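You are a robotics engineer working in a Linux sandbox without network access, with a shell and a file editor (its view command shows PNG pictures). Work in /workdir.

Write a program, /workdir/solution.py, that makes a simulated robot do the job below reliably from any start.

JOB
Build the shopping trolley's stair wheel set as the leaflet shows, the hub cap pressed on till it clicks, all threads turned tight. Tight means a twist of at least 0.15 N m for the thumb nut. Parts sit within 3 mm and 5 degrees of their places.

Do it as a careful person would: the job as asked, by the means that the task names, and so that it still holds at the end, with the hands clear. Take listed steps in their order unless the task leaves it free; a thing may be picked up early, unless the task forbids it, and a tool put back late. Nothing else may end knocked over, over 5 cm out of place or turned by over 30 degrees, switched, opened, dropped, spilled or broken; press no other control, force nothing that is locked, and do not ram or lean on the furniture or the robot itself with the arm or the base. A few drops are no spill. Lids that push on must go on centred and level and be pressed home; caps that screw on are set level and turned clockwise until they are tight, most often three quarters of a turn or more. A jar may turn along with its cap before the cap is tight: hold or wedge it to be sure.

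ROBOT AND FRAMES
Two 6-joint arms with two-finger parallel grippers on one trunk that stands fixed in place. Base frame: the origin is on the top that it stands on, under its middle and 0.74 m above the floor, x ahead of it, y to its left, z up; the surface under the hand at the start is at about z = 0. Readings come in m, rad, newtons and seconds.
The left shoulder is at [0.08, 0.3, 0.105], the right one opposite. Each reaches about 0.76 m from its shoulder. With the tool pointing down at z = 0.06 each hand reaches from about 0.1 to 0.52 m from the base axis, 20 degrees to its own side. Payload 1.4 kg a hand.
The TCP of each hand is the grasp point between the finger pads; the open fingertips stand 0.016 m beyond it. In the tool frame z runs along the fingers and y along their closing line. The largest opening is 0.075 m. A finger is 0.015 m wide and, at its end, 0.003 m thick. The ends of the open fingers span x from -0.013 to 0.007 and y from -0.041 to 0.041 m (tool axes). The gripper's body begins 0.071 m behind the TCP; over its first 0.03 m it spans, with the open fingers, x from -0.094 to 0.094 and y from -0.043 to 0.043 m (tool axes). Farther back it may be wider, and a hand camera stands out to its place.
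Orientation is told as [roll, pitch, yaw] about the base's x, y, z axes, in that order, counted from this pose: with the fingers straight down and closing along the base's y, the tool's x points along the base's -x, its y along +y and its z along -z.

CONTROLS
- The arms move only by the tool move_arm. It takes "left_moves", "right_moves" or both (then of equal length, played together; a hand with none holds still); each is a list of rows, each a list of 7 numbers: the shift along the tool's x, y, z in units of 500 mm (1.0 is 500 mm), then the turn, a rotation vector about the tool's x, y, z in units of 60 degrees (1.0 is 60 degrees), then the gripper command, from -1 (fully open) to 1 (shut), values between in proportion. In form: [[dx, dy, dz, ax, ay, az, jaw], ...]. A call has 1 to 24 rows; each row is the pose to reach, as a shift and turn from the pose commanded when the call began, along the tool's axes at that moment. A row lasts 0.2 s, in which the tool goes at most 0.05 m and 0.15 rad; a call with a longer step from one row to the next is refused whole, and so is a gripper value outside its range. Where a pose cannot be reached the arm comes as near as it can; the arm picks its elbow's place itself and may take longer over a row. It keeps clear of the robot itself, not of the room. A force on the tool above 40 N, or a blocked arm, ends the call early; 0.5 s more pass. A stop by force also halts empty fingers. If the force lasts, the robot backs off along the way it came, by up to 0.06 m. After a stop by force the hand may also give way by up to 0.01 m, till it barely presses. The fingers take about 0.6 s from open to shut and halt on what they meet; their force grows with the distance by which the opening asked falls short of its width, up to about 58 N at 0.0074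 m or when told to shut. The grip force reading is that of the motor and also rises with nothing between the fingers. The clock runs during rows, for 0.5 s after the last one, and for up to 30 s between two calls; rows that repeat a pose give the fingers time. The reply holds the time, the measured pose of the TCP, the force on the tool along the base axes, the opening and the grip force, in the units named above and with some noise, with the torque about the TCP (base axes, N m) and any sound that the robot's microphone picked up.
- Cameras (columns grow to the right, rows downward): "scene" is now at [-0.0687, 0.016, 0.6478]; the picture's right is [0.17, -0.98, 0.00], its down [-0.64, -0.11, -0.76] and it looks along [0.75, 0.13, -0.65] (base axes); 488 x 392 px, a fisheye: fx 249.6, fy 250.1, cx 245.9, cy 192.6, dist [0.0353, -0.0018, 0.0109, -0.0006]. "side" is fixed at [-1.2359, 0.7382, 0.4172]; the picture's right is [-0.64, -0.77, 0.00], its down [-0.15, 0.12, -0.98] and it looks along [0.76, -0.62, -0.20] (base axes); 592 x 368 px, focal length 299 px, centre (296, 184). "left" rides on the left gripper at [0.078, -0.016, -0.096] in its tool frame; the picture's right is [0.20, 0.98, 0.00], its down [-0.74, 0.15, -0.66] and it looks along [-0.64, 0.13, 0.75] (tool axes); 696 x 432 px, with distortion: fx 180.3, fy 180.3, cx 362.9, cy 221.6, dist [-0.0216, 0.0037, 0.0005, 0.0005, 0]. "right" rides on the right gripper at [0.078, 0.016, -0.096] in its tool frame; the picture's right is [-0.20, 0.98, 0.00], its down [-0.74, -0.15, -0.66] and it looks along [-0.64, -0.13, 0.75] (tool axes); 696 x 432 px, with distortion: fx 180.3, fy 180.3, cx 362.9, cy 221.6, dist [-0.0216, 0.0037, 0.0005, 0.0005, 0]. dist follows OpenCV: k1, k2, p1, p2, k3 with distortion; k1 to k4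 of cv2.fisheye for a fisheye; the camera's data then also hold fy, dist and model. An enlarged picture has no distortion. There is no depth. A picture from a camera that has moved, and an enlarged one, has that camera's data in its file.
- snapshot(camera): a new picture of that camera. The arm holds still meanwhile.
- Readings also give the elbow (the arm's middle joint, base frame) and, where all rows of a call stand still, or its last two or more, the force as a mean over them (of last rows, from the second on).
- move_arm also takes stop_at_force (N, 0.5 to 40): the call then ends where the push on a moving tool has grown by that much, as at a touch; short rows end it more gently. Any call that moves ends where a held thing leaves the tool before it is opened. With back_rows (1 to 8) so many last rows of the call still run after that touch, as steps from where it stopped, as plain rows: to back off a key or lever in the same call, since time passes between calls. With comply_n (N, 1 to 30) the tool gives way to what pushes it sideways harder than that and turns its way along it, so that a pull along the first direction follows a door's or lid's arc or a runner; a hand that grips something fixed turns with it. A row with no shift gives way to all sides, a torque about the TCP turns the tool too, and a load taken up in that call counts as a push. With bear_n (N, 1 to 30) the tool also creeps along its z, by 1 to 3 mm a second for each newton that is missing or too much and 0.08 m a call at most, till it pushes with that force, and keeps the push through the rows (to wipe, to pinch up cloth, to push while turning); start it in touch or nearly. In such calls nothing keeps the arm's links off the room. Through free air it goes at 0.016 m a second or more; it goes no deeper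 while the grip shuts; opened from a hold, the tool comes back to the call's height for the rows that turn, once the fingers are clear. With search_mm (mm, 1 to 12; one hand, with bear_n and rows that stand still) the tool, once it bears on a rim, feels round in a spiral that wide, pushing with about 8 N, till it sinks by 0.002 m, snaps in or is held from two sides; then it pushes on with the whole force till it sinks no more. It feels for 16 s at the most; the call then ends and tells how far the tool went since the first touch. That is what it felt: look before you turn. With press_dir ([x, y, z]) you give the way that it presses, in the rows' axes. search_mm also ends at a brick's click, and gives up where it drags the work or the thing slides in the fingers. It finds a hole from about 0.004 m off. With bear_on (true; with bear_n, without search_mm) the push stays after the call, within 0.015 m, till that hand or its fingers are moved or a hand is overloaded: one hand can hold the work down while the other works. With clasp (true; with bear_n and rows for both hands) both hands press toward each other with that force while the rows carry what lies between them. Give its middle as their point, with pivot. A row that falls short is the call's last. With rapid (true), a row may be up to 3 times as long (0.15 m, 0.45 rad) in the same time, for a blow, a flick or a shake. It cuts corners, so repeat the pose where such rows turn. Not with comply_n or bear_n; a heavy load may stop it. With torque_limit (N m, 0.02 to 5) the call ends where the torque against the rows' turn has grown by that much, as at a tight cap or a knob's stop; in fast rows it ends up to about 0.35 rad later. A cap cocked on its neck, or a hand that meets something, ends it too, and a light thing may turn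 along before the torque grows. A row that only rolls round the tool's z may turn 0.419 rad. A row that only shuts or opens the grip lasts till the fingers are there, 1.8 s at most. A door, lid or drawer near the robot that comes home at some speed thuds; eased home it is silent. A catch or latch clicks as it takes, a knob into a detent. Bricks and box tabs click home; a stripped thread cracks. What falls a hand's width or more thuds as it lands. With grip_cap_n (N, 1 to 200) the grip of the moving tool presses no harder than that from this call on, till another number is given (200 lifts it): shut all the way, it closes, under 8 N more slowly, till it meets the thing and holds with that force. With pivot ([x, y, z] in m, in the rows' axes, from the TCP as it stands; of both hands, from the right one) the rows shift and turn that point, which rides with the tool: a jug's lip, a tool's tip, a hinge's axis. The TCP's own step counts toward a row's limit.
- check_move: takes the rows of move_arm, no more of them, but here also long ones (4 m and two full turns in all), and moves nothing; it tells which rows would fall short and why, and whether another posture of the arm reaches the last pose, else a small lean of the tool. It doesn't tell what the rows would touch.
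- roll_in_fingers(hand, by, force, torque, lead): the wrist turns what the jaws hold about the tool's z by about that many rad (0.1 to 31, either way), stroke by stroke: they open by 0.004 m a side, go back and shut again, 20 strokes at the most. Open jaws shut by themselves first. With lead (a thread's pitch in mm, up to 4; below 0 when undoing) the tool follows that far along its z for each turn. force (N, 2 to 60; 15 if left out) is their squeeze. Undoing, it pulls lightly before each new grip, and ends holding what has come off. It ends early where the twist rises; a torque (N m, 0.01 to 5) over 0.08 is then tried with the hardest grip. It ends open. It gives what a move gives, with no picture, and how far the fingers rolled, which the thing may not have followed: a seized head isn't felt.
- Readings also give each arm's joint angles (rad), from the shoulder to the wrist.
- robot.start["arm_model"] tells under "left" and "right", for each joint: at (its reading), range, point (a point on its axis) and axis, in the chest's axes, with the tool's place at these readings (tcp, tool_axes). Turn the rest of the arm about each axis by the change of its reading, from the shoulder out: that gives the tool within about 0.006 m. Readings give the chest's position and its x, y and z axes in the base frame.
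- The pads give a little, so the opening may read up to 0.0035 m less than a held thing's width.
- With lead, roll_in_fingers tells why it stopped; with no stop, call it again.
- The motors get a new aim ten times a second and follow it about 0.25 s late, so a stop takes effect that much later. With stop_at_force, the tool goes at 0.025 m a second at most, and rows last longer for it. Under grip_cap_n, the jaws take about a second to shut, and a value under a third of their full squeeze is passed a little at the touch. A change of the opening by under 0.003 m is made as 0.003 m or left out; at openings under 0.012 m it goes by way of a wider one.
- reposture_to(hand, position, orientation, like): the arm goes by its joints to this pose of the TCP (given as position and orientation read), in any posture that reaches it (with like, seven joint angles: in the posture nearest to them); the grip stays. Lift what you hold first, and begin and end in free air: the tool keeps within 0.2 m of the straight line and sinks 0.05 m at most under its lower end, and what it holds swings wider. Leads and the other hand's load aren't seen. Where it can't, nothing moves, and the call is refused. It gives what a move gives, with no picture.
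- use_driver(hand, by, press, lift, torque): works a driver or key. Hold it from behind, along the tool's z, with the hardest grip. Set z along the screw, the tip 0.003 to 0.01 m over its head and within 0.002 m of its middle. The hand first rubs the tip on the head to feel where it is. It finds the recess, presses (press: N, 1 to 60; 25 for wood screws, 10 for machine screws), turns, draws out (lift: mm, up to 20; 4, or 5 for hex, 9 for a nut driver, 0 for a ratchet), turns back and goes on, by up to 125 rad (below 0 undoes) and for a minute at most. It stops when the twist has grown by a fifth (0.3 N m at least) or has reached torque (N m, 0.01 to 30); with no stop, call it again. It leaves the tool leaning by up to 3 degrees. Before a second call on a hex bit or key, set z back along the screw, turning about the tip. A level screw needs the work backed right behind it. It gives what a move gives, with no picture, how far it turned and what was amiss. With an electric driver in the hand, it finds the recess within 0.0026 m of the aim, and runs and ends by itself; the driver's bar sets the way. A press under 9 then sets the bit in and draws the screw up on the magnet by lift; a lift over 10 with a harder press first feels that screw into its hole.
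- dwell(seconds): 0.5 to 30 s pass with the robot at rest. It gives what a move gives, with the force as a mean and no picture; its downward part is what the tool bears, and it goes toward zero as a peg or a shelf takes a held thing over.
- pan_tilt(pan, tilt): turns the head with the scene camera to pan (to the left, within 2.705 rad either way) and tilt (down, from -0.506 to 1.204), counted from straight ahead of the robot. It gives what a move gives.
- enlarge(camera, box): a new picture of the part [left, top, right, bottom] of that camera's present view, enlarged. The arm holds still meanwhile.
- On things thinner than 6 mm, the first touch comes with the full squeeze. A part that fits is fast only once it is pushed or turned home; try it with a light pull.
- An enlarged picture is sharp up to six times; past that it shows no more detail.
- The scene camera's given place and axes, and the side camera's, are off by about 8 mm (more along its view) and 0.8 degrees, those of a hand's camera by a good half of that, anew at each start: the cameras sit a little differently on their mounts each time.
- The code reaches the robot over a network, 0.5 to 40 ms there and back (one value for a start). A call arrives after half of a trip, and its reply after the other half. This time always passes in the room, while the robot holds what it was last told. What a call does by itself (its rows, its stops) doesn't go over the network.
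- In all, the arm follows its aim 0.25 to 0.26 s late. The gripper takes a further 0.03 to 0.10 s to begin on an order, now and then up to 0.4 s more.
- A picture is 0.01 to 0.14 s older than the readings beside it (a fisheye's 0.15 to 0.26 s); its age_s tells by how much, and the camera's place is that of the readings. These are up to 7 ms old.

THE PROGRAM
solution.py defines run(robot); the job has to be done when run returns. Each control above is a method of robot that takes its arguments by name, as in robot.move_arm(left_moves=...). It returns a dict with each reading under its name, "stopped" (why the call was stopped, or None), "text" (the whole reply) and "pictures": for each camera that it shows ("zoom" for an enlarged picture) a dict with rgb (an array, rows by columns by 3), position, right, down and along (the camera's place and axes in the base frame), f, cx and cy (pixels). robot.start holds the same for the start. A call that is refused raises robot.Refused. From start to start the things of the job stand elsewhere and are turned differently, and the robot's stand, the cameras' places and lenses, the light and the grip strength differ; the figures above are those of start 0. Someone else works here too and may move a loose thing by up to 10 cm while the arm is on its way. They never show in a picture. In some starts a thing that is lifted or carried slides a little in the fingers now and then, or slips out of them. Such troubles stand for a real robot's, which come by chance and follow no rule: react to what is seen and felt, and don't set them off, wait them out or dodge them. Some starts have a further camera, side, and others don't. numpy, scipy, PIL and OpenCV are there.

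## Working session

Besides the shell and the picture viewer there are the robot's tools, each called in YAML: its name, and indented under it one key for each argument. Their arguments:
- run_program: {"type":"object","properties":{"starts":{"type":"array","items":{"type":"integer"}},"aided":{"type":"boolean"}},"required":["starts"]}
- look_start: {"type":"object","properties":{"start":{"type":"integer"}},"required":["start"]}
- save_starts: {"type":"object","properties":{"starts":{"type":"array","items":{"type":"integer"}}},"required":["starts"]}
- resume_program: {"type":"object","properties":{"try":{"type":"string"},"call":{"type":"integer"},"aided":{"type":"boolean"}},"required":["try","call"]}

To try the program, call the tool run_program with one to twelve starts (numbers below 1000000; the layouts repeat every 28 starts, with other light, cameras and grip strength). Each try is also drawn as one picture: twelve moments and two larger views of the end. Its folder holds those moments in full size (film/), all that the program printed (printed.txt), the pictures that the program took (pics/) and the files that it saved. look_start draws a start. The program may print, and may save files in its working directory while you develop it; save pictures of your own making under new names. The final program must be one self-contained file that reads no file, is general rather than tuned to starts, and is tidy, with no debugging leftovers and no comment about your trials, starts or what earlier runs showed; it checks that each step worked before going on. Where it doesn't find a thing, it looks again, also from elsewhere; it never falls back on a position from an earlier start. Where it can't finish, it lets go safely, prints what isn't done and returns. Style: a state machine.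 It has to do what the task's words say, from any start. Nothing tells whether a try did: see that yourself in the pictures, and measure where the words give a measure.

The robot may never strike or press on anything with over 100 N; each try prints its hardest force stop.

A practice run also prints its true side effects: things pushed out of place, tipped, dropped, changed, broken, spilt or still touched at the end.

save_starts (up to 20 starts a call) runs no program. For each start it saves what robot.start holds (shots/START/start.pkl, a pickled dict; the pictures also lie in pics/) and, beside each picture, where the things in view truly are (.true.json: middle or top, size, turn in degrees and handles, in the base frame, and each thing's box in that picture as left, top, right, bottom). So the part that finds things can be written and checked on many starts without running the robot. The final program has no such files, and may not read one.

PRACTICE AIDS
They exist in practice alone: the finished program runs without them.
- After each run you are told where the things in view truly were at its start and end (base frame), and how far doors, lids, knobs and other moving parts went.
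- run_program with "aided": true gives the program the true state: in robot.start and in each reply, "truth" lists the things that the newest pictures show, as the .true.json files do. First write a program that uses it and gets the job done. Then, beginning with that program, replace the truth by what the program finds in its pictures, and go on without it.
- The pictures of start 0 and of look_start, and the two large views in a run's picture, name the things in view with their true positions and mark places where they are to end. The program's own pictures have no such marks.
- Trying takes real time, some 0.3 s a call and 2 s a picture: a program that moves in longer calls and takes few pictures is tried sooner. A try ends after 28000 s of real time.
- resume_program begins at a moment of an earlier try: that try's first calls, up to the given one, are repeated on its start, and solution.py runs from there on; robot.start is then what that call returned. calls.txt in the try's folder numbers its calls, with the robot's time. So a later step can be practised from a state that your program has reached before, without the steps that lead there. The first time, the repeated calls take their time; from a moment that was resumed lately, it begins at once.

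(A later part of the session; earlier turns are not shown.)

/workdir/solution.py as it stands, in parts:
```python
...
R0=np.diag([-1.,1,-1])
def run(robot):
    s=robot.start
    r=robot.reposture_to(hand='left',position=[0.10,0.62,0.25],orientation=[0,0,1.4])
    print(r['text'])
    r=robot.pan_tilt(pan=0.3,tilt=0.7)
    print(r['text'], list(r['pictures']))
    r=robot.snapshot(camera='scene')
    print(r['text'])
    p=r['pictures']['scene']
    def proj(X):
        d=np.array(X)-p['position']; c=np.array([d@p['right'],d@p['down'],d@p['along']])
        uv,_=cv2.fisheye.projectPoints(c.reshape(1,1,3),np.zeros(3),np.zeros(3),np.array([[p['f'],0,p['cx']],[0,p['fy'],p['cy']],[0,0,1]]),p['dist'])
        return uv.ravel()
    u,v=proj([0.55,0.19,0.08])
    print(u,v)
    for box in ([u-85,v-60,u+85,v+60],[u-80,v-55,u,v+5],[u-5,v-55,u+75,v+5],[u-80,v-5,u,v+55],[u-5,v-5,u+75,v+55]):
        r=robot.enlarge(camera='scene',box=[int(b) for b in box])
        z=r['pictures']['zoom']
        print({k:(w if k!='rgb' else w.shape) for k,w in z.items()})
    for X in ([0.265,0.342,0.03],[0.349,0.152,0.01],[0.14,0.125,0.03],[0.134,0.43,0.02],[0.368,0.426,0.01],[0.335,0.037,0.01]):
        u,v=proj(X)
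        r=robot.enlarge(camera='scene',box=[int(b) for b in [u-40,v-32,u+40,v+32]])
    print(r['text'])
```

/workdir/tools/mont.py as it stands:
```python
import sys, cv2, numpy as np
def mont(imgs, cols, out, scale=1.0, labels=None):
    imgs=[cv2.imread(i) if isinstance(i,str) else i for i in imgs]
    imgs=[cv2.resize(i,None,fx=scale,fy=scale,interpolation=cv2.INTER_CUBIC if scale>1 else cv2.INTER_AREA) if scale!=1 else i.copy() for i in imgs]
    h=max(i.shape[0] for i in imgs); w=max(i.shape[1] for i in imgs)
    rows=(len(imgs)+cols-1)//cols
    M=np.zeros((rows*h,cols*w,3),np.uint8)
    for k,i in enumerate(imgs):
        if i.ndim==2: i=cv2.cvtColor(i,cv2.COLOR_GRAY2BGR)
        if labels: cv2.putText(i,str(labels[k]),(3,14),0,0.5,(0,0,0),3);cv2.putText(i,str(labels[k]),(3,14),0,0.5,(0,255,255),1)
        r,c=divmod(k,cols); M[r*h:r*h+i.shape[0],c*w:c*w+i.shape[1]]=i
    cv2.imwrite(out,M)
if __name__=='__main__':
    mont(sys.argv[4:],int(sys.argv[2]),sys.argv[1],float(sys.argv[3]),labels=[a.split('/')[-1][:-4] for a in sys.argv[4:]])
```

run_program:
  starts: [0]
  aided: true

```text
start 0: the program crashed; ended at 0 s after 1 calls; force stops 0; side effects: none; picture: runs/003_start0/film.png
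truly, at the start (base frame, m): axle plate middle [0.265, 0.342, 0.032], turned -99.0 degrees; spacer tube middle [0.121, 0.052, 0.033], turned 166.0 degrees; brass bush middle [0.157, 0.197, 0.033], turned 166.0 degrees; trolley wheel middle [0.134, 0.43, 0.02], turned 164.0 degrees; brass bush middle [0.145, 0.151, 0.033], turned 166.0 degrees; trolley wheel middle [0.229, 0.543, 0.02], turned 179.0 degrees; brass bush middle [0.134, 0.104, 0.033], turned 166.0 degrees; trolley wheel middle [0.454, 0.572, 0.02], turned -164.0 degrees; outer plate middle [0.349, 0.152, 0.01], turned -88.0 degrees; thumb nut middle [0.409, 0.379, 0.009], turned -166.0 degrees; thumb nut middle [0.368, 0.426, 0.009], turned -178.0 degrees; thumb nut middle [0.328, 0.475, 0.009], turned 157.0 degrees; hub cap middle [0.335, 0.037, 0.008], turned -156.0 degrees; centre post middle [0.42, -0.305, 0.04], turned 180.0 degrees; flan mould middle [0.35, -0.26, 0.025], turned 180.0 degrees; carrying knob middle [0.43, -0.22, 0.011], turned -180.0 degrees
truly, at the end (base frame, m): axle plate middle [0.265, 0.342, 0.032], turned -99.0 degrees; spacer tube middle [0.121, 0.052, 0.033], turned 166.0 degrees; brass bush middle [0.157, 0.197, 0.033], turned 166.0 degrees; trolley wheel middle [0.134, 0.43, 0.02], turned 164.0 degrees; brass bush middle [0.145, 0.151, 0.033], turned 166.0 degrees; trolley wheel middle [0.229, 0.543, 0.02], turned 179.0 degrees; brass bush middle [0.134, 0.104, 0.033], turned 166.0 degrees; trolley wheel middle [0.454, 0.572, 0.02], turned -164.0 degrees; outer plate middle [0.349, 0.152, 0.01], turned -88.0 degrees; thumb nut middle [0.409, 0.379, 0.009], turned -166.0 degrees; thumb nut middle [0.368, 0.426, 0.009], turned -178.0 degrees; thumb nut middle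 [0.328, 0.475, 0.009], turned 157.0 degrees; hub cap middle [0.335, 0.037, 0.008], turned -156.0 degrees; centre post middle [0.42, -0.305, 0.04], turned 180.0 degrees; flan mould middle [0.35, -0.26, 0.025], turned 180.0 degrees; carrying knob middle [0.43, -0.22, 0.011], turned -180.0 degrees
Traceback (most recent call last):
  File "solution.py", line 6, in run
    r=robot.reposture_to(hand='left',position=[0.10,0.62,0.25],orientation=[0,0,1.4])
Refused: it found no way there; nothing moved
```

```bash
cd /workdir; cat > tools/kin.py <<'E'
import numpy as np, pickle
from scipy.spatial.transform import Rotation as Rot
R0=np.diag([-1.,1,-1])
def rv(v): return Rot.from_rotvec(v).as_matrix()
class Kin:
    def __init__(s,m,chest):
        s.idx=[0,1,3,4,5,6]
        s.at=np.array(m['at'])[s.idx]; s.rng=np.array(m['range'])[s.idx]
        s.pt=np.array(m['point'])[s.idx]+chest; s.ax=np.array(m['axis'])[s.idx]; s.ax/=np.linalg.norm(s.ax,axis=1)[:,None]
        s.tcp=np.array(m['tcp'])+chest; s.R=np.array(m['tool_axes']).T
    def fk(s,q):
        R=np.eye(3);t=np.zeros(3);P=[];A=[]
        for i in range(6):
            P.append(R@s.pt[i]+t);A.append(R@s.ax[i])
            Q=rv(s.ax[i]*(q[i]-s.at[i]))
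            t=t+R@(s.pt[i]-Q@s.pt[i]);R=R@Q
        return R@s.tcp+t,R@s.R,np.array(P),np.array(A)
    def ik(s,p,R,q0=None):
        q=np.array(s.at if q0 is None else q0,float)
        for it in range(60):
            x,Q,P,A=s.fk(q)
            e=np.r_[p-x,0.2*Rot.from_matrix(R@Q.T).as_rotvec()]
            if np.linalg.norm(e)<1e-5:break
            J=np.vstack([np.cross(A,x-P).T,0.2*A.T])
            dq=np.linalg.solve(J.T@J+1e-5*np.eye(6),J.T@e)
            dq*=min(1,0.4/np.abs(dq).max())
            q=np.clip(q+dq,s.rng[:,0],s.rng[:,1])
        return q,np.linalg.norm(e)
if __name__=='__main__':
    s=pickle.load(open('shots/0/start.pkl','rb'))
    K=Kin(s['arm_model']['left'],np.array(s['chest position']))
    np.set_printoptions(precision=3,suppress=True,linewidth=160)
    for z in (0.01,0.06,0.1,0.13,0.16,0.2,0.25):
        print('z',z)
        ok=[]
        for r in np.arange(0.05,0.62,0.01):
            q,e=K.ik(np.array([0.06+r,0.3,z]),R0)
            if e<5e-4: ok.append(round(r,2))
        print(ok[:1],ok[-1:],len(ok))
    for r in (0.1,0.15,0.2,0.3,0.4,0.45):
        for z in (0.02,0.1):
            q,e=K.ik(np.array([0.06+r,0.3,z]),R0); print(r,z,q,e); 
    print(K.fk(K.at)[2])
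E
python3 tools/kin.py
```

```text
z 0.01
[np.float64(0.05)] [np.float64(0.46)] 42
z 0.06
[np.float64(0.05)] [np.float64(0.44)] 40
z 0.1
[np.float64(0.05)] [np.float64(0.41)] 37
z 0.13
[np.float64(0.07)] [np.float64(0.37)] 31
z 0.16
[np.float64(0.13)] [np.float64(0.32)] 20
z 0.2
[] [] 0
z 0.25
[] [] 0
0.1 0.02 [-0.001 -0.447  2.593  0.996  1.571 -0.001] 6.923610656136699e-06
0.1 0.1 [-0.001 -0.507  2.3    1.348  1.571 -0.001] 4.427584355537635e-07
0.15 0.02 [-0.001 -0.215  2.445  0.911  1.571 -0.   ] 3.321968294287775e-08
0.15 0.1 [-0.001 -0.298  2.177  1.263  1.571 -0.   ] 8.352482491125176e-06
0.2 0.02 [-0.    -0.013  2.27   0.885  1.571 -0.   ] 5.018584239677855e-07
0.2 0.1 [-0.    -0.101  2.021  1.222  1.571 -0.   ] 1.3452148360369054e-07
0.3 0.02 [-0.     0.346  1.843  0.953  1.571 -0.   ] 6.005902058326417e-06
0.3 0.1 [-0.     0.278  1.607  1.257  1.571 -0.   ] 4.455547367640257e-08
0.4 0.02 [-0.     0.726  1.252  1.163  1.571 -0.   ] 1.388006467667295e-06
0.4 0.1 [-0.     0.722  0.941  1.479  1.571 -0.   ] 1.950005692673988e-06
0.45 0.02 [-0.     1.     0.762  1.38   1.571 -0.   ] 1.4574153164477305e-06
0.45 0.1 [-0.     0.947  0.544  1.433  1.571 -0.   ] 0.08859105849112275
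[[0.06  0.3   0.064]
 [0.08  0.3   0.105]
 [0.194 0.299 0.343]
 [0.447 0.297 0.348]
 [0.484 0.297 0.273]
 [0.443 0.297 0.238]]
```

```bash
cd /workdir; sed -i "s/position=\[0.10,0.62,0.25\],orientation=\[0,0,1.4\]/position=[0.0,0.58,0.14],orientation=[0,0,1.78]/" solution.py; sed -i "s/^def run(robot):/def run(robot):\n    print(robot.start.keys())/" solution.py
```

```text
(no output)
```

run_program:
  starts: [0]
  aided: true

```text
start 0: the program ran to its end; ended at 3 s after 14 calls; force stops 0; side effects: none; picture: runs/004_start0/film.png
truly, at the start (base frame, m): axle plate middle [0.265, 0.342, 0.032], turned -99.0 degrees; spacer tube middle [0.121, 0.052, 0.033], turned 166.0 degrees; brass bush middle [0.157, 0.197, 0.033], turned 166.0 degrees; trolley wheel middle [0.134, 0.43, 0.02], turned 164.0 degrees; brass bush middle [0.145, 0.151, 0.033], turned 166.0 degrees; trolley wheel middle [0.229, 0.543, 0.02], turned 179.0 degrees; brass bush middle [0.134, 0.104, 0.033], turned 166.0 degrees; trolley wheel middle [0.454, 0.572, 0.02], turned -164.0 degrees; outer plate middle [0.349, 0.152, 0.01], turned -88.0 degrees; thumb nut middle [0.409, 0.379, 0.009], turned -166.0 degrees; thumb nut middle [0.368, 0.426, 0.009], turned -178.0 degrees; thumb nut middle [0.328, 0.475, 0.009], turned 157.0 degrees; hub cap middle [0.335, 0.037, 0.008], turned -156.0 degrees; centre post middle [0.42, -0.305, 0.04], turned 180.0 degrees; flan mould middle [0.35, -0.26, 0.025], turned 180.0 degrees; carrying knob middle [0.43, -0.22, 0.011], turned -180.0 degrees
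truly, at the end (base frame, m): axle plate middle [0.265, 0.342, 0.032], turned -99.0 degrees; spacer tube middle [0.121, 0.052, 0.033], turned 166.0 degrees; brass bush middle [0.157, 0.197, 0.033], turned 166.0 degrees; trolley wheel middle [0.134, 0.43, 0.02], turned 164.0 degrees; brass bush middle [0.145, 0.151, 0.033], turned 166.0 degrees; trolley wheel middle [0.229, 0.543, 0.02], turned 179.0 degrees; brass bush middle [0.134, 0.104, 0.033], turned 166.0 degrees; trolley wheel middle [0.454, 0.572, 0.02], turned -164.0 degrees; outer plate middle [0.349, 0.152, 0.01], turned -88.0 degrees; thumb nut middle [0.409, 0.379, 0.009], turned -166.0 degrees; thumb nut middle [0.368, 0.426, 0.009], turned -178.0 degrees; thumb nut middle [0.328, 0.475, 0.009], turned 157.0 degrees; hub cap middle [0.335, 0.037, 0.008], turned -156.0 degrees; centre post middle [0.42, -0.305, 0.04], turned 180.0 degrees; flan mould middle [0.35, -0.26, 0.025], turned 180.0 degrees; carrying knob middle [0.43, -0.22, 0.011], turned -180.0 degrees
ist_force: [-0.2, 0.9, -0.2]
right_ft_torque: [0.01, -0.02, 0.0]
right_gripper_width: 0.075
right_grip_force: 0.1
right_joint angles: [0.007, 0.464, 0.0, 1.29, 1.419, 1.566, 0.007]
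right_elbow: [0.198, -0.2988, 0.341]
chest position: [-0.0001, -0.0001, 0.105]
chest axes: [[1.0, 0.0002, 0.0], [-0.0002, 1.0, 0.0], [0.0, 0.0, 1.0]]
head pan, tilt: [0.175, 0.705]
t: 3.0
left_position: [-0.0004, 0.5823, 0.1384]
left_orientation: [0.003, -0.006, 1.777]
left_wrist_force: [0.4, 0.4, 0.1]
left_ft_torque: [0.01, 0.0, -0.01]
left_gripper_width: 0.075
left_grip_force: 0.1
left_joint angles: [-1.778, 0.229, 0.0, 1.515, 1.391, 1.574, -0.003]
left_elbow: [0.0439, 0.3779, 0.362]
right_position: [0.3984, -0.2959, 0.1171]
right_orientation: [0.005, 0.031, 0.0]
right_wrist_force: [-0.6, 0.1, 0.3]
right_ft_torque: [0.01, 0.01, 0.02]
right_gripper_width: 0.075
right_grip_force: 0.2
right_joint angles: [0.007, 0.464, 0.0, 1.29, 1.419, 1.566, 0.009]
right_elbow: [0.198, -0.2988, 0.341]
chest position: [-0.0001, -0.0001, 0.105]
chest axes: [[1.0, 0.0, 0.0], [0.0, 1.0, 0.0], [0.0, 0.0, 1.0]]
head pan, tilt: [0.3, 0.702] []
taken
254.14737679608731 198.43770016145126
{'position': array([-0.0713,  0.0274,  0.6482]), 'right': array([ 0.2956, -0.9553,  0.    ]), 'down': array([-0.6165, -0.1907, -0.7639]), 'along': array([ 0.7298,  0.2258, -0.6453]), 'f': 675.9, 'cx': 218.9, 'cy': 227.7, 'age_s': 0.211, 'rgb': (488, 488, 3)}
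{'position': array([-0.0713,  0.0274,  0.6482]), 'right': array([ 0.2956, -0.9553,  0.    ]), 'down': array([-0.6165, -0.1908, -0.7639]), 'along': array([ 0.7298,  0.2258, -0.6453]), 'f': 1469.0, 'cx': 439.2, 'cy': 363.7, 'age_s': 0.207, 'rgb': (488, 488, 3)}
{'position': array([-0.0713,  0.0274,  0.6482]), 'right': array([ 0.2956, -0.9553,  0.    ]), 'down': array([-0.6165, -0.1908, -0.7639]), 'along': array([ 0.7298,  0.2258, -0.6453]), 'f': 1451.5, 'cx': -18.4, 'cy': 363.4, 'age_s': 0.204, 'rgb': (488, 488, 3)}
{'position': array([-0.0713,  0.0274,  0.6482]), 'right': array([ 0.2956, -0.9553,  0.    ]), 'down': array([-0.6165, -0.1908, -0.7639]), 'along': array([ 0.7298,  0.2258, -0.6453]), 'f': 1462.4, 'cx': 439.4, 'cy': 58.4, 'age_s': 0.2, 'rgb': (488, 488, 3)}
{'position': array([-0.0713,  0.0274,  0.6482]), 'right': array([ 0.2956, -0.9553,  0.    ]), 'down': array([-0.6165, -0.1908, -0.7639]), 'along': array([ 0.7298,  0.2258, -0.6453]), 'f': 1442.9, 'cx': -18.3, 'cy': 59.1, 'age_s': 0.22, 'rgb': (488, 488, 3)}
5.57 times; it has an f, cx and cy of its own
```

```bash
cd /workdir; ls runs/004_start0 runs/004_start0/*; cat runs/004_start0/calls.txt; head -c 1200 runs/004_start0/printed.txt; P=runs/004_start0/pics; python3 tools/mont.py view/a.png 2 1.4 $(ls $P/*zoom.png | sed -n 2,5p);  python3 tools/mont.py view/b.png 3 1 $(ls $P/*zoom.png | sed -n 6,11p)
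```

```text
runs/004_start0/calls.txt
runs/004_start0/film.png
runs/004_start0/printed.txt
runs/004_start0/solution.py

runs/004_start0:
calls.txt
film
film.png
pics
printed.txt
solution.py

runs/004_start0/film:
00_0s.png
01_0s.png
02_0s.png
03_3s.png
04_3s.png
05_3s.png
06_3s.png
07_3s.png
08_3s.png
09_3s.png
10_3s.png
11_3s.png

runs/004_start0/pics:
000_left.json
000_left.png
000_right.json
000_right.png
000_scene.json
000_scene.png
000_side.json
000_side.png
003_scene.json
003_scene.png
004_zoom.json
004_zoom.png
005_zoom.json
005_zoom.png
006_zoom.json
006_zoom.png
007_zoom.json
007_zoom.png
008_zoom.json
008_zoom.png
009_zoom.json
009_zoom.png
010_zoom.json
010_zoom.png
011_zoom.json
011_zoom.png
012_zoom.json
012_zoom.png
013_zoom.json
013_zoom.png
014_zoom.json
014_zoom.png
1 1.9 s reposture_to
2 3.0 s pan_tilt
3 3.0 s snapshot
4 3.0 s enlarge
5 3.1 s enlarge
6 3.1 s enlarge
7 3.1 s enlarge
8 3.2 s enlarge
9 3.2 s enlarge
10 3.2 s enlarge
11 3.2 s enlarge
12 3.3 s enlarge
13 3.3 s enlarge
14 3.3 s enlarge
dict_keys(['stopped', 'text', 't', 'left_position', 'left_orientation', 'left_wrist_force', 'left_ft_torque', 'left_gripper_width', 'left_grip_force', 'left_joint angles', 'left_elbow', 'right_position', 'right_orientation', 'right_wrist_force', 'right_ft_torque', 'right_gripper_width', 'right_grip_force', 'right_joint angles', 'right_elbow', 'chest position', 'chest axes', 'head pan, tilt', 'truth', 'pictures', 'arm_model'])
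t: 1.9
left_position: [-0.0008, 0.5824, 0.1383]
left_orientation: [0.004, -0.007, 1.777]
left_wrist_force: [-0.6, 4.2, 0.8]
left_ft_torque: [0.02, -0.01, 0.02]
left_gripper_width: 0.075
left_grip_force: 0.0
left_joint angles: [-1.78, 0.229, 0.0, 1.515, 1.391, 1.574, -0.003]
left_elbow: [0.043, 0.378, 0.3619]
right_position: [0.3984, -0.296, 0.1171]
right_orientation: [0.005, 0.031, 0.0]
right_wrist_force: [-0.2, 0.9, -0.2]
right_ft_torque: [0.01, -0.02, 0.0]
right_gripper_width: 0.075
right_grip_force: 0.1
right_joint angles: [0.007, 0.464, 0.0, 1.29, 1.419, 1.566, 0.007]
right_elbow: [0.198, -0.2988, 0.341]
chest position: [-0.0001, -0.0001, 0.105]
chest axes: [[1.0, 0.0002, 0.0], [-0.0002, 1.0, 0.0], [0.0, 0.0, 1.0]]
head pan, tilt: [0.175, 0.705]
t: 3.0
lef
```

View /workdir/view/a.png

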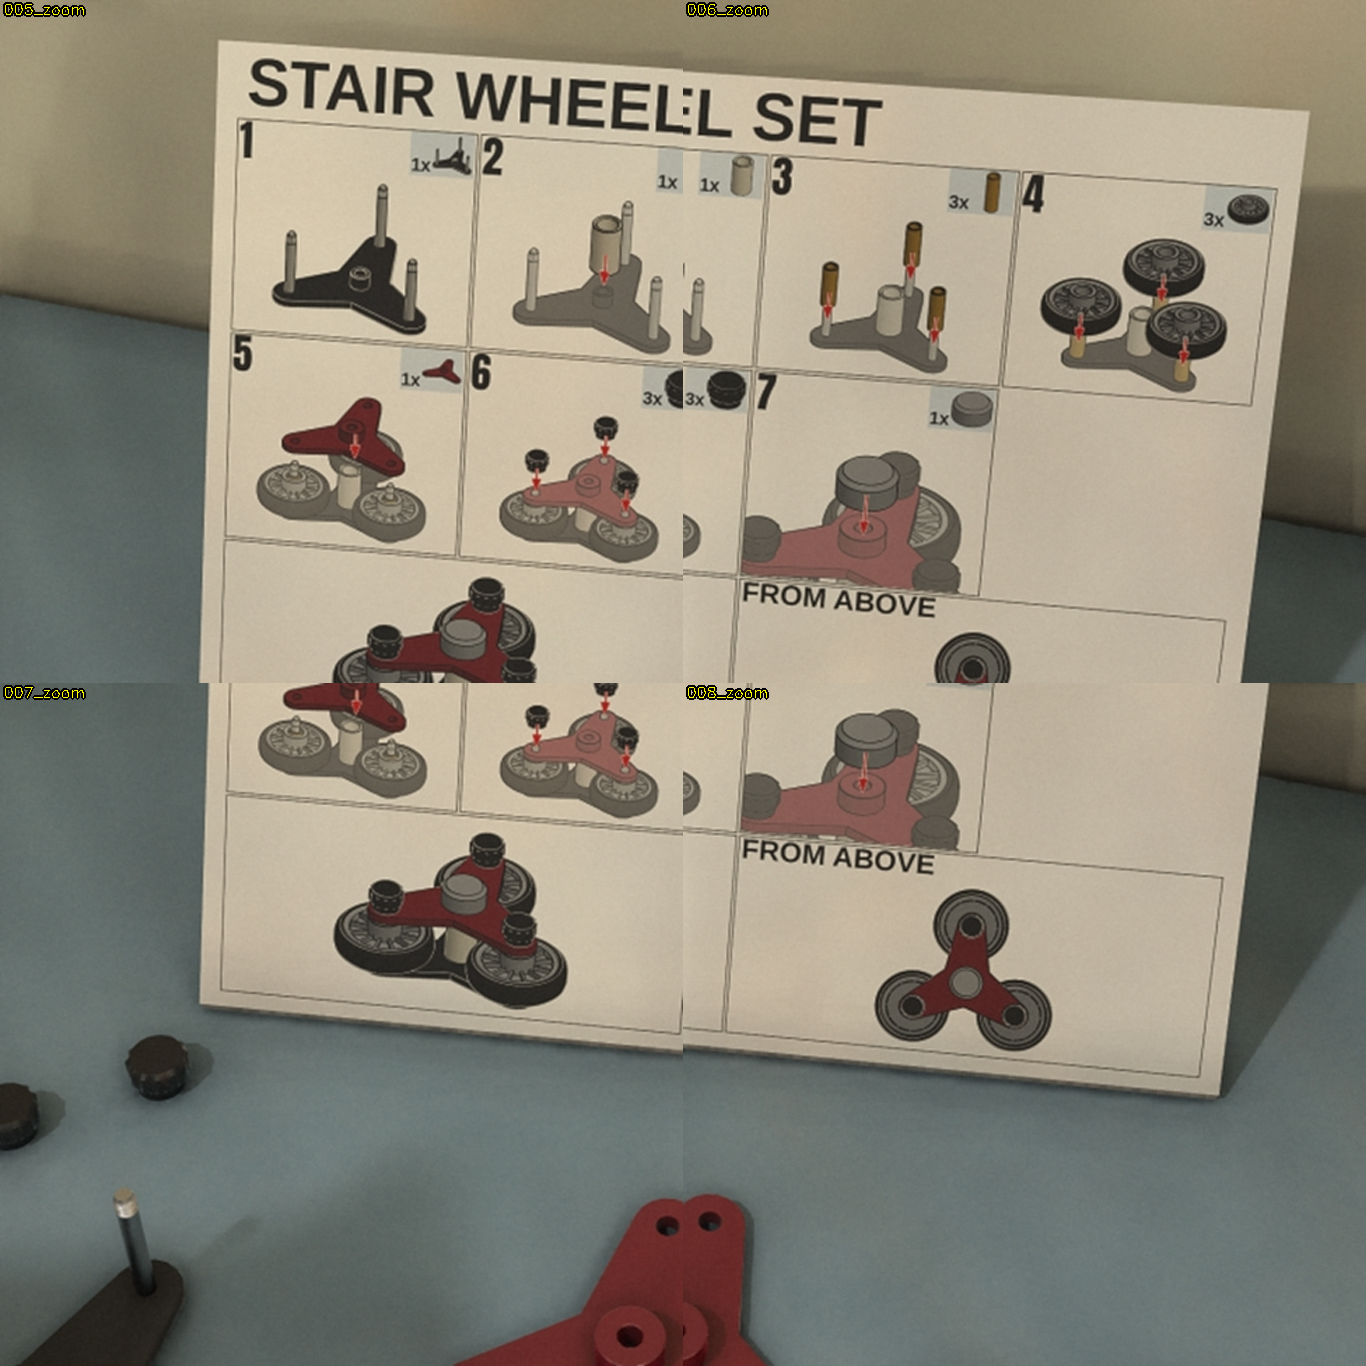

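View /workdir/view/b.png

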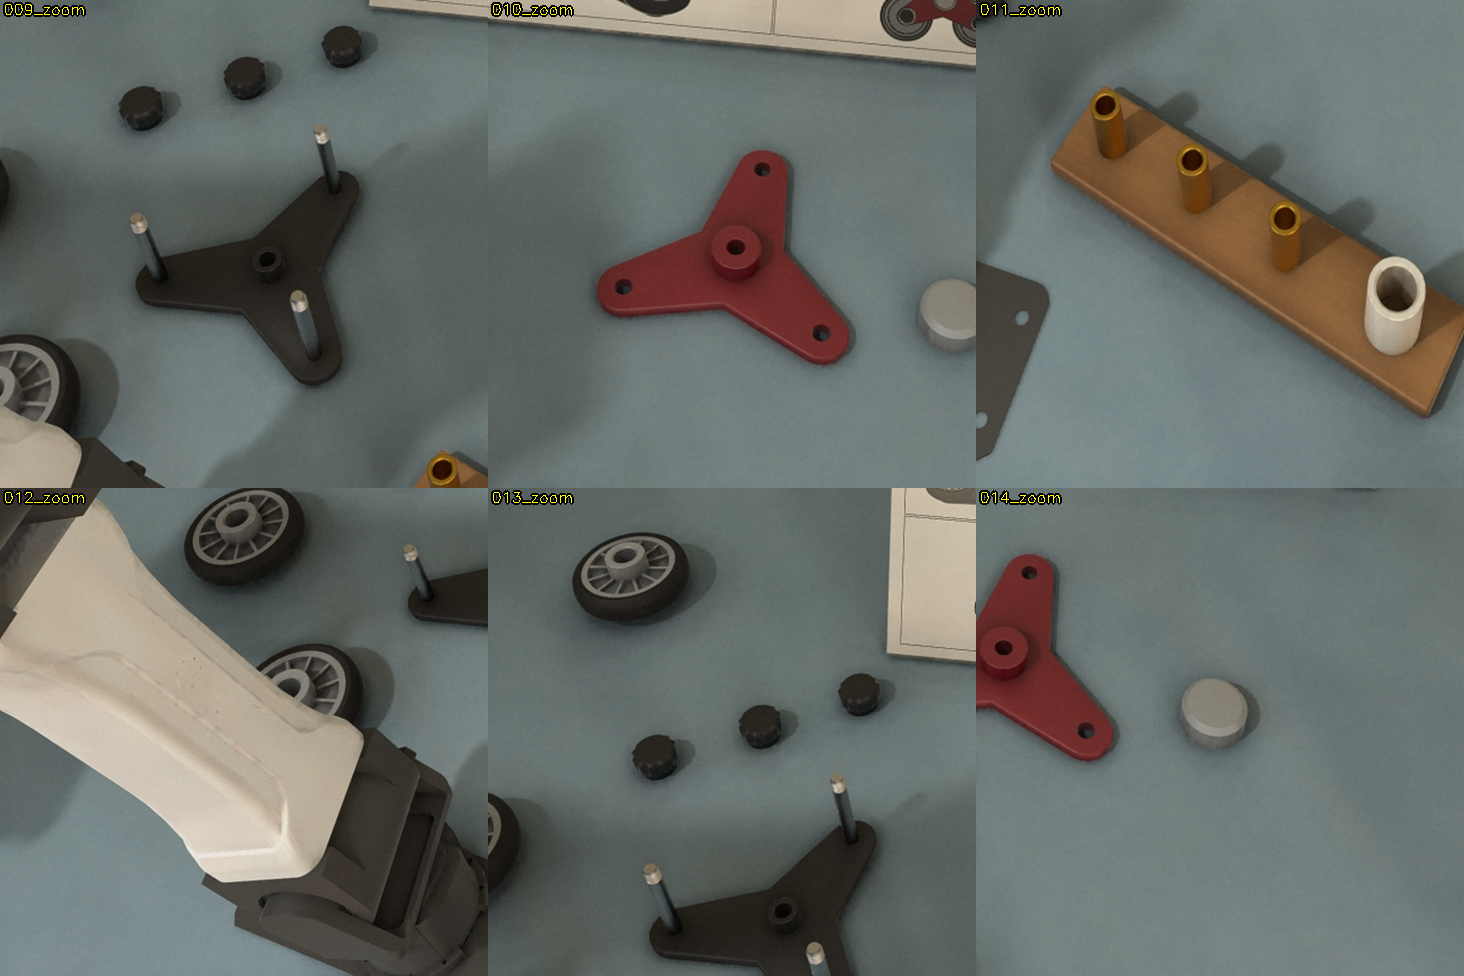

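```bash
cd /workdir
cat > solution.py <<'E'
import numpy as np, cv2, pickle
from scipy.spatial.transform import Rotation as Rot
R0=np.diag([-1.,1,-1])
LOG=[]
def pose(r,h): return np.array(r[h+'_position']), Rot.from_euler('xyz',r[h+'_orientation']).as_matrix()@R0
def run(robot):
    np.set_printoptions(precision=4,suppress=True,linewidth=200)
    def call(name,**k):
        r=getattr(robot,name)(**k)
        LOG.append((name,k,{a:b for a,b in r.items() if a!='pictures'},{c:{a:b for a,b in p.items() if a!='rgb'} for c,p in r['pictures'].items()}))
        return r
    def show(tag,r):
        print(tag,r['t'],np.array(r['left_position'])*1000,r['left_orientation'],r['left_joint angles'],r['left_wrist_force'],r['stopped'],list(r['pictures']))
    r=call('reposture_to',hand='left',position=[0.28,0.33,0.11],orientation=[0,0,0]); show('rep',r)
    r=call('dwell',seconds=1); show('dw',r)
    r=call('snapshot',camera='left')
    print({k:v for k,v in r.items() if k not in('pictures',)})
    r=call('enlarge',camera='left',box=[263,120,463,320])
    r=call('enlarge',camera='left',box=[305,150,421,266])
    for ax in range(3):
        for sg in (1,-1,-1,1):
            for k in range(5):
                row=[0]*6+[-1]; row[ax]=sg*0.001/0.5
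                r=call('move_arm',left_moves=[row]); show(f'{ax} {sg}',r)
    print(r['text'])
    r=call('dwell',seconds=3); show('dw',r)
    pickle.dump(LOG,open('log.pkl','wb'))
E
```

```text
(no output)
```

run_program:
  starts: [0]
  aided: true

```text
start 0: the program ran to its end; ended at 49 s after 66 calls; force stops 0; side effects: none; picture: runs/005_start0/film.png
truly, at the start (base frame, m): axle plate middle [0.265, 0.342, 0.032], turned -99.0 degrees; spacer tube middle [0.121, 0.052, 0.033], turned 166.0 degrees; brass bush middle [0.157, 0.197, 0.033], turned 166.0 degrees; trolley wheel middle [0.134, 0.43, 0.02], turned 164.0 degrees; brass bush middle [0.145, 0.151, 0.033], turned 166.0 degrees; trolley wheel middle [0.229, 0.543, 0.02], turned 179.0 degrees; brass bush middle [0.134, 0.104, 0.033], turned 166.0 degrees; trolley wheel middle [0.454, 0.572, 0.02], turned -164.0 degrees; outer plate middle [0.349, 0.152, 0.01], turned -88.0 degrees; thumb nut middle [0.409, 0.379, 0.009], turned -166.0 degrees; thumb nut middle [0.368, 0.426, 0.009], turned -178.0 degrees; thumb nut middle [0.328, 0.475, 0.009], turned 157.0 degrees; hub cap middle [0.335, 0.037, 0.008], turned -156.0 degrees; centre post middle [0.42, -0.305, 0.04], turned 180.0 degrees; flan mould middle [0.35, -0.26, 0.025], turned 180.0 degrees; carrying knob middle [0.43, -0.22, 0.011], turned -180.0 degrees
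truly, at the end (base frame, m): axle plate middle [0.265, 0.342, 0.032], turned -99.0 degrees; spacer tube middle [0.121, 0.052, 0.033], turned 166.0 degrees; brass bush middle [0.157, 0.197, 0.033], turned 166.0 degrees; trolley wheel middle [0.134, 0.43, 0.02], turned 164.0 degrees; brass bush middle [0.145, 0.151, 0.033], turned 166.0 degrees; trolley wheel middle [0.229, 0.543, 0.02], turned 179.0 degrees; brass bush middle [0.134, 0.104, 0.033], turned 166.0 degrees; trolley wheel middle [0.454, 0.572, 0.02], turned -164.0 degrees; outer plate middle [0.349, 0.152, 0.01], turned -88.0 degrees; thumb nut middle [0.409, 0.379, 0.009], turned -166.0 degrees; thumb nut middle [0.368, 0.426, 0.009], turned -178.0 degrees; thumb nut middle [0.328, 0.475, 0.009], turned 157.0 degrees; hub cap middle [0.335, 0.037, 0.008], turned -156.0 degrees; centre post middle [0.42, -0.305, 0.04], turned 180.0 degrees; flan mould middle [0.35, -0.26, 0.025], turned 180.0 degrees; carrying knob middle [0.43, -0.22, 0.011], turned -180.0 degrees
e []
2 -1 37.9 [280.2 328.2 107.2] [-0.004, 0.004, 0.001] [-0.11, -0.019, 0.0, 1.916, 1.248, 1.567, -0.108] [-1.2, -0.2, -1.9] None []
2 -1 38.7 [279.8 328.1 107.3] [-0.004, 0.004, 0.001] [-0.11, -0.019, 0.0, 1.916, 1.25, 1.567, -0.106] [-0.6, 0.0, -0.7] None []
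2 -1 39.4 [279.  328.1 108.3] [-0.004, 0.005, 0.001] [-0.11, -0.021, 0.0, 1.915, 1.253, 1.567, -0.106] [-0.5, 0.8, -0.7] None []
2 -1 40.1 [279.5 329.6 109.9] [-0.004, 0.004, 0.001] [-0.115, -0.021, 0.0, 1.908, 1.26, 1.567, -0.112] [-0.9, -0.5, -1.4] None []
2 -1 40.8 [279.5 329.8 111.9] [-0.004, 0.004, 0.001] [-0.115, -0.021, 0.0, 1.899, 1.267, 1.567, -0.112] [-3.3, -0.9, -2.4] None []
2 -1 41.5 [279.3 329.  113. ] [-0.004, 0.004, 0.001] [-0.113, -0.021, 0.0, 1.895, 1.272, 1.567, -0.112] [1.1, -0.5, -0.9] None []
2 -1 42.2 [279.1 329.5 113.8] [-0.004, 0.004, 0.003] [-0.115, -0.021, 0.0, 1.892, 1.276, 1.567, -0.112] [-3.4, -0.9, -1.8] None []
2 1 43.0 [279.2 328.9 113.8] [-0.004, 0.005, -0.002] [-0.112, -0.021, 0.0, 1.892, 1.276, 1.567, -0.112] [-0.9, -0.2, -1.3] None []
2 1 43.7 [279.1 329.9 113.8] [-0.004, 0.003, 0.002] [-0.115, -0.023, 0.0, 1.894, 1.274, 1.567, -0.113] [-0.4, -1.3, -0.2] None []
2 1 44.4 [279.7 329.8 112.2] [-0.004, 0.002, 0.002] [-0.115, -0.023, 0.0, 1.899, 1.267, 1.567, -0.113] [0.8, -1.3, -0.7] None []
2 1 45.1 [279.3 330.  111.2] [-0.004, 0.002, 0.002] [-0.117, -0.023, 0.0, 1.904, 1.264, 1.567, -0.113] [-2.1, -0.4, -1.0] None []
2 1 45.8 [279.8 330.  110.6] [-0.003, 0.0, 0.002] [-0.115, -0.023, 0.0, 1.906, 1.258, 1.567, -0.115] [1.6, 0.2, 2.5] None []
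t: 45.8
left_position: [0.2798, 0.33, 0.1106]
left_orientation: [-0.003, 0.0, 0.002]
left_wrist_force: [1.6, 0.2, 2.5]
left_ft_torque: [-0.04, 0.06, 0.01]
left_gripper_width: 0.075
left_grip_force: 0.1
left_joint angles: [-0.115, -0.023, 0.0, 1.906, 1.258, 1.567, -0.115]
left_elbow: [0.074, 0.3021, 0.3689]
right_position: [0.3984, -0.2959, 0.1171]
right_orientation: [0.005, 0.031, 0.0]
right_wrist_force: [-1.0, -1.2, -0.4]
right_ft_torque: [0.01, 0.0, 0.04]
right_gripper_width: 0.075
right_grip_force: 0.1
right_joint angles: [0.007, 0.464, 0.0, 1.288, 1.419, 1.566, 0.007]
right_elbow: [0.198, -0.2988, 0.341]
left joints allow a turn about the tool's z of: [2.094, -2.269]
chest position: [-0.0001, -0.0001, 0.105]
chest axes: [[1.0, 0.0, 0.0], [0.0, 1.0, 0.0], [0.0, 0.0, 1.0]]
head pan, tilt: [0.175, 0.705]
dw 49.4 [279.7 329.9 110.6] [-0.003, 0.0, 0.0] [-0.115, -0.024, 0.0, 1.906, 1.258, 1.567, -0.115] [0.1, -0.6, -0.2] None []
```

```bash
cd /workdir; R=runs/005_start0; ls $R; grep -v "^{" $R/printed.txt | head -47 | cut -c1-150 | sed 's/None \[\]//'; python3 tools/mont.py view/a.png 3 1 $R/pics/003_left.png $R/pics/004_zoom.png $R/pics/005_zoom.png; cat $R/pics/003_left.json $R/pics/004_zoom.json $R/pics/005_zoom.json
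```

```text
calls.txt
film
film.png
log.pkl
pics
printed.txt
solution.py
rep 1.1 [281.5 328.4 110.2] [-0.005, 0.007, 0.002] [-0.11, -0.009, 0.0, 1.895, 1.264, 1.567, -0.108] [2.3, -0.6, 0.9] 
dw 2.6 [280.2 329.4 110.4] [-0.003, 0.003, 0.003] [-0.113, -0.019, 0.0, 1.902, 1.26, 1.567, -0.112] [0.4, -0.8, 0.1] 
0 1 3.4 [279.6 329.1 110.4] [-0.003, 0.001, 0.002] [-0.113, -0.021, 0.0, 1.906, 1.26, 1.567, -0.112] [1.8, -0.1, 0.1] 
0 1 4.2 [278.9 329.5 110.4] [-0.003, 0.001, 0.002] [-0.113, -0.024, 0.0, 1.908, 1.26, 1.567, -0.112] [1.8, -0.1, 1.0] 
0 1 4.9 [278.1 329.6 109.2] [-0.003, 0.003, 0.002] [-0.115, -0.026, 0.0, 1.915, 1.257, 1.567, -0.113] [2.1, -0.6, 0.1] 
0 1 5.6 [276.4 329.3 109.1] [-0.003, 0.003, 0.002] [-0.115, -0.031, 0.0, 1.92, 1.257, 1.567, -0.113] [4.4, -0.3, 2.4] 
0 1 6.3 [275.6 329.3 109.1] [-0.003, 0.003, 0.002] [-0.115, -0.035, 0.0, 1.925, 1.257, 1.567, -0.112] [0.5, 0.0, 0.5] 
0 -1 7.0 [275.6 329.3 109.1] [-0.003, 0.003, 0.002] [-0.115, -0.035, 0.0, 1.925, 1.257, 1.567, -0.112] [0.8, -0.3, 0.4] 
0 -1 7.7 [275.9 329.5 109.4] [-0.003, 0.003, 0.002] [-0.115, -0.035, 0.0, 1.923, 1.257, 1.567, -0.113] [-1.6, -0.4, -1.4] 
0 -1 8.4 [275.9 329.5 109.4] [-0.003, 0.003, 0.002] [-0.115, -0.035, 0.0, 1.923, 1.257, 1.567, -0.113] [-1.3, 0.0, -0.6] 
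0 -1 9.2 [277.4 329.7 110.1] [-0.003, 0.001, 0.003] [-0.115, -0.031, 0.0, 1.916, 1.257, 1.567, -0.113] [-1.0, 0.1, 0.0] 
0 -1 10.0 [278.1 329.1 109.2] [-0.003, 0.004, 0.0] [-0.113, -0.026, 0.0, 1.915, 1.257, 1.567, -0.113] [-4.3, 1.2, -2.3] 
0 -1 10.7 [278.7 329.6 109.1] [-0.003, 0.004, 0.002] [-0.115, -0.023, 0.0, 1.913, 1.255, 1.567, -0.113] [-1.0, -0.6, -0.8] 
0 -1 11.4 [281.  329.7 109.8] [-0.004, 0.0, 0.0] [-0.113, -0.019, 0.0, 1.904, 1.257, 1.567, -0.113] [-1.7, -0.6, -1.5] 
0 -1 12.1 [282.2 330.1 110.4] [-0.004, -0.002, 0.002] [-0.115, -0.016, 0.0, 1.899, 1.257, 1.567, -0.113] [-2.1, -0.6, -0.2] 
0 -1 12.8 [282.2 329.9 110.4] [-0.004, -0.002, 0.0] [-0.113, -0.016, 0.0, 1.899, 1.257, 1.567, -0.113] [-1.8, 0.1, -0.5] 
0 -1 13.6 [282.9 330.  109.4] [-0.004, 0.002, 0.0] [-0.113, -0.009, 0.0, 1.897, 1.255, 1.567, -0.113] [-1.2, 0.1, -0.6] 
0 1 14.3 [282.9 330.  109.4] [-0.004, 0.002, 0.0] [-0.113, -0.009, 0.0, 1.897, 1.255, 1.567, -0.113] [-0.4, -0.3, -0.4] 
0 1 15.0 [282.8 329.9 109.4] [-0.004, 0.002, 0.0] [-0.113, -0.01, 0.0, 1.899, 1.255, 1.567, -0.113] [0.6, 0.4, 0.2] 
0 1 15.7 [282.1 330.3 110.1] [-0.004, 0.0, 0.002] [-0.117, -0.014, 0.0, 1.899, 1.257, 1.567, -0.113] [2.0, 0.5, 0.2] 
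0 1 16.4 [281.6 329.7 109.7] [-0.004, 0.0, 0.0] [-0.113, -0.017, 0.0, 1.902, 1.255, 1.567, -0.113] [0.7, -0.2, 0.5] 
0 1 17.1 [281.  330.2 110.8] [-0.004, -0.003, 0.002] [-0.115, -0.021, 0.0, 1.902, 1.257, 1.567, -0.113] [0.8, -0.7, 0.9] 
1 1 17.9 [280.7 330.3 110.6] [-0.004, -0.003, 0.002] [-0.117, -0.021, 0.0, 1.904, 1.257, 1.567, -0.113] [1.4, 0.7, -0.4] 
1 1 18.6 [280.5 332.1 110.6] [-0.004, -0.003, 0.004] [-0.124, -0.021, 0.0, 1.904, 1.257, 1.567, -0.12] [0.2, -1.2, -0.7] 
1 1 19.3 [280.1 333.4 110.5] [-0.004, -0.003, 0.004] [-0.127, -0.023, 0.0, 1.904, 1.257, 1.567, -0.124] [0.3, -0.3, 0.2] 
1 1 20.0 [280.1 333.6 110.5] [-0.004, -0.001, 0.004] [-0.129, -0.021, 0.0, 1.904, 1.257, 1.567, -0.126] [-0.9, -1.4, 0.6] 
1 1 20.7 [280.1 334.8 110.3] [-0.004, -0.001, 0.004] [-0.134, -0.023, 0.0, 1.904, 1.257, 1.567, -0.131] [0.2, -0.3, -0.2] 
1 -1 21.4 [280.2 334.5 110.3] [-0.004, -0.001, 0.002] [-0.133, -0.021, 0.0, 1.904, 1.257, 1.567, -0.131] [-0.4, 0.4, 0.3] 
1 -1 22.2 [280.4 333.7 110.5] [-0.004, -0.003, 0.0] [-0.129, -0.021, 0.0, 1.904, 1.255, 1.567, -0.129] [-0.6, 0.9, 0.7] 
1 -1 22.9 [280.5 333.2 110.5] [-0.004, -0.003, 0.0] [-0.127, -0.021, 0.0, 1.904, 1.255, 1.567, -0.127] [0.0, 0.0, -0.6] 
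1 -1 23.6 [280.6 332.2 110.5] [-0.004, -0.003, 0.0] [-0.122, -0.021, 0.0, 1.906, 1.255, 1.567, -0.122] [0.5, -0.2, 1.2] 
1 -1 24.3 [280.5 331.1 110.2] [-0.004, -0.003, 0.0] [-0.119, -0.021, 0.0, 1.906, 1.255, 1.567, -0.119] [2.7, 1.4, 2.7] 
1 -1 25.0 [280.8 329.8 110.1] [-0.004, -0.001, 0.0] [-0.113, -0.021, 0.0, 1.906, 1.255, 1.567, -0.115] [0.3, -0.3, 0.7] 
1 -1 25.8 [280.8 328.3 109.8] [-0.004, -0.001, 0.0] [-0.108, -0.021, 0.0, 1.906, 1.255, 1.567, -0.11] [0.2, 0.3, 0.8] 
1 -1 26.5 [280.4 327.7 109.5] [-0.004, 0.0, -0.002] [-0.106, -0.021, 0.0, 1.908, 1.255, 1.567, -0.108] [0.6, 0.9, 1.6] 
1 -1 27.2 [280.5 326.9 109.5] [-0.004, 0.0, -0.002] [-0.103, -0.021, 0.0, 1.908, 1.255, 1.567, -0.105] [0.4, 0.7, 0.3] 
1 -1 27.9 [280.6 326.1 109.3] [-0.004, 0.0, -0.002] [-0.101, -0.021, 0.0, 1.908, 1.255, 1.567, -0.101] [0.0, 0.4, 0.5] 
1 1 28.6 [280.3 326.4 109.5] [-0.004, 0.002, 0.0] [-0.101, -0.021, 0.0, 1.908, 1.257, 1.567, -0.101] [0.1, 0.2, -1.4] 
1 1 29.3 [280.6 326.5 109.3] [-0.004, 0.0, 0.0] [-0.101, -0.021, 0.0, 1.908, 1.255, 1.567, -0.101] [-0.2, -0.5, -0.3] 
1 1 30.1 [280.5 327.1 109.5] [-0.004, 0.0, 0.002] [-0.105, -0.021, 0.0, 1.908, 1.255, 1.567, -0.103] [-0.2, 0.5, 0.1] 
1 1 30.8 [280.2 328.1 109.6] [-0.004, 0.0, 0.002] [-0.108, -0.021, 0.0, 1.908, 1.255, 1.567, -0.106] [0.3, 0.0, 0.1] 
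1 1 31.5 [280.2 328.1 109.6] [-0.004, 0.0, 0.002] [-0.108, -0.021, 0.0, 1.908, 1.255, 1.567, -0.106] [0.4, -0.5, 0.4] 
2 1 32.2 [280.4 328.2 109.3] [-0.004, -0.002, 0.002] [-0.108, -0.021, 0.0, 1.909, 1.253, 1.567, -0.106] [0.3, -1.1, 0.7] 
2 1 32.9 [280.7 328.3 109.2] [-0.004, -0.002, 0.002] [-0.108, -0.021, 0.0, 1.909, 1.251, 1.567, -0.106] [0.5, -0.9, 0.4] 
2 1 33.6 [281.6 328.4 107.3] [-0.003, -0.004, 0.001] [-0.108, -0.019, 0.0, 1.915, 1.243, 1.567, -0.106] [3.8, -0.4, 3.3] 
2 1 34.4 [281.4 328.3 106.6] [-0.003, -0.004, 0.001] [-0.108, -0.019, 0.0, 1.916, 1.241, 1.567, -0.106] [0.7, -0.9, 1.3] 
2 1 35.1 [281.4 328.4 105.9] [-0.003, -0.004, 0.001] [-0.11, -0.019, 0.0, 1.92, 1.237, 1.567, -0.106] [0.8, 1.1, 0.6] 
{"position": [0.2021, 0.3137, 0.2068], "right": [-0.2064, 0.9784, -0.0048], "down": [0.7389, 0.1591, 0.6548], "along": [0.6414, 0.1317, -0.7558], "f": 180.3, "cx": 362.9, "cy": 221.6, "fy": 180.3, "dist": [-0.0216, 0.0037, 0.0005, 0.0005, 0], "model": "radial", "age_s": 0.018}{"position": [0.2021, 0.3137, 0.2068], "right": [-0.2064, 0.9784, -0.0048], "down": [0.7389, 0.1591, 0.6548], "along": [0.6414, 0.1317, -0.7558], "f": 386.2, "cx": 347.9, "cy": 220.8, "age_s": 0.038}{"position": [0.2021, 0.3137, 0.2068], "right": [-0.2065, 0.9784, -0.0048], "down": [0.7389, 0.1591, 0.6548], "along": [0.6414, 0.1317, -0.7558], "f": 671.2, "cx": 347.7, "cy": 268.2, "age_s": 0.035}
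```

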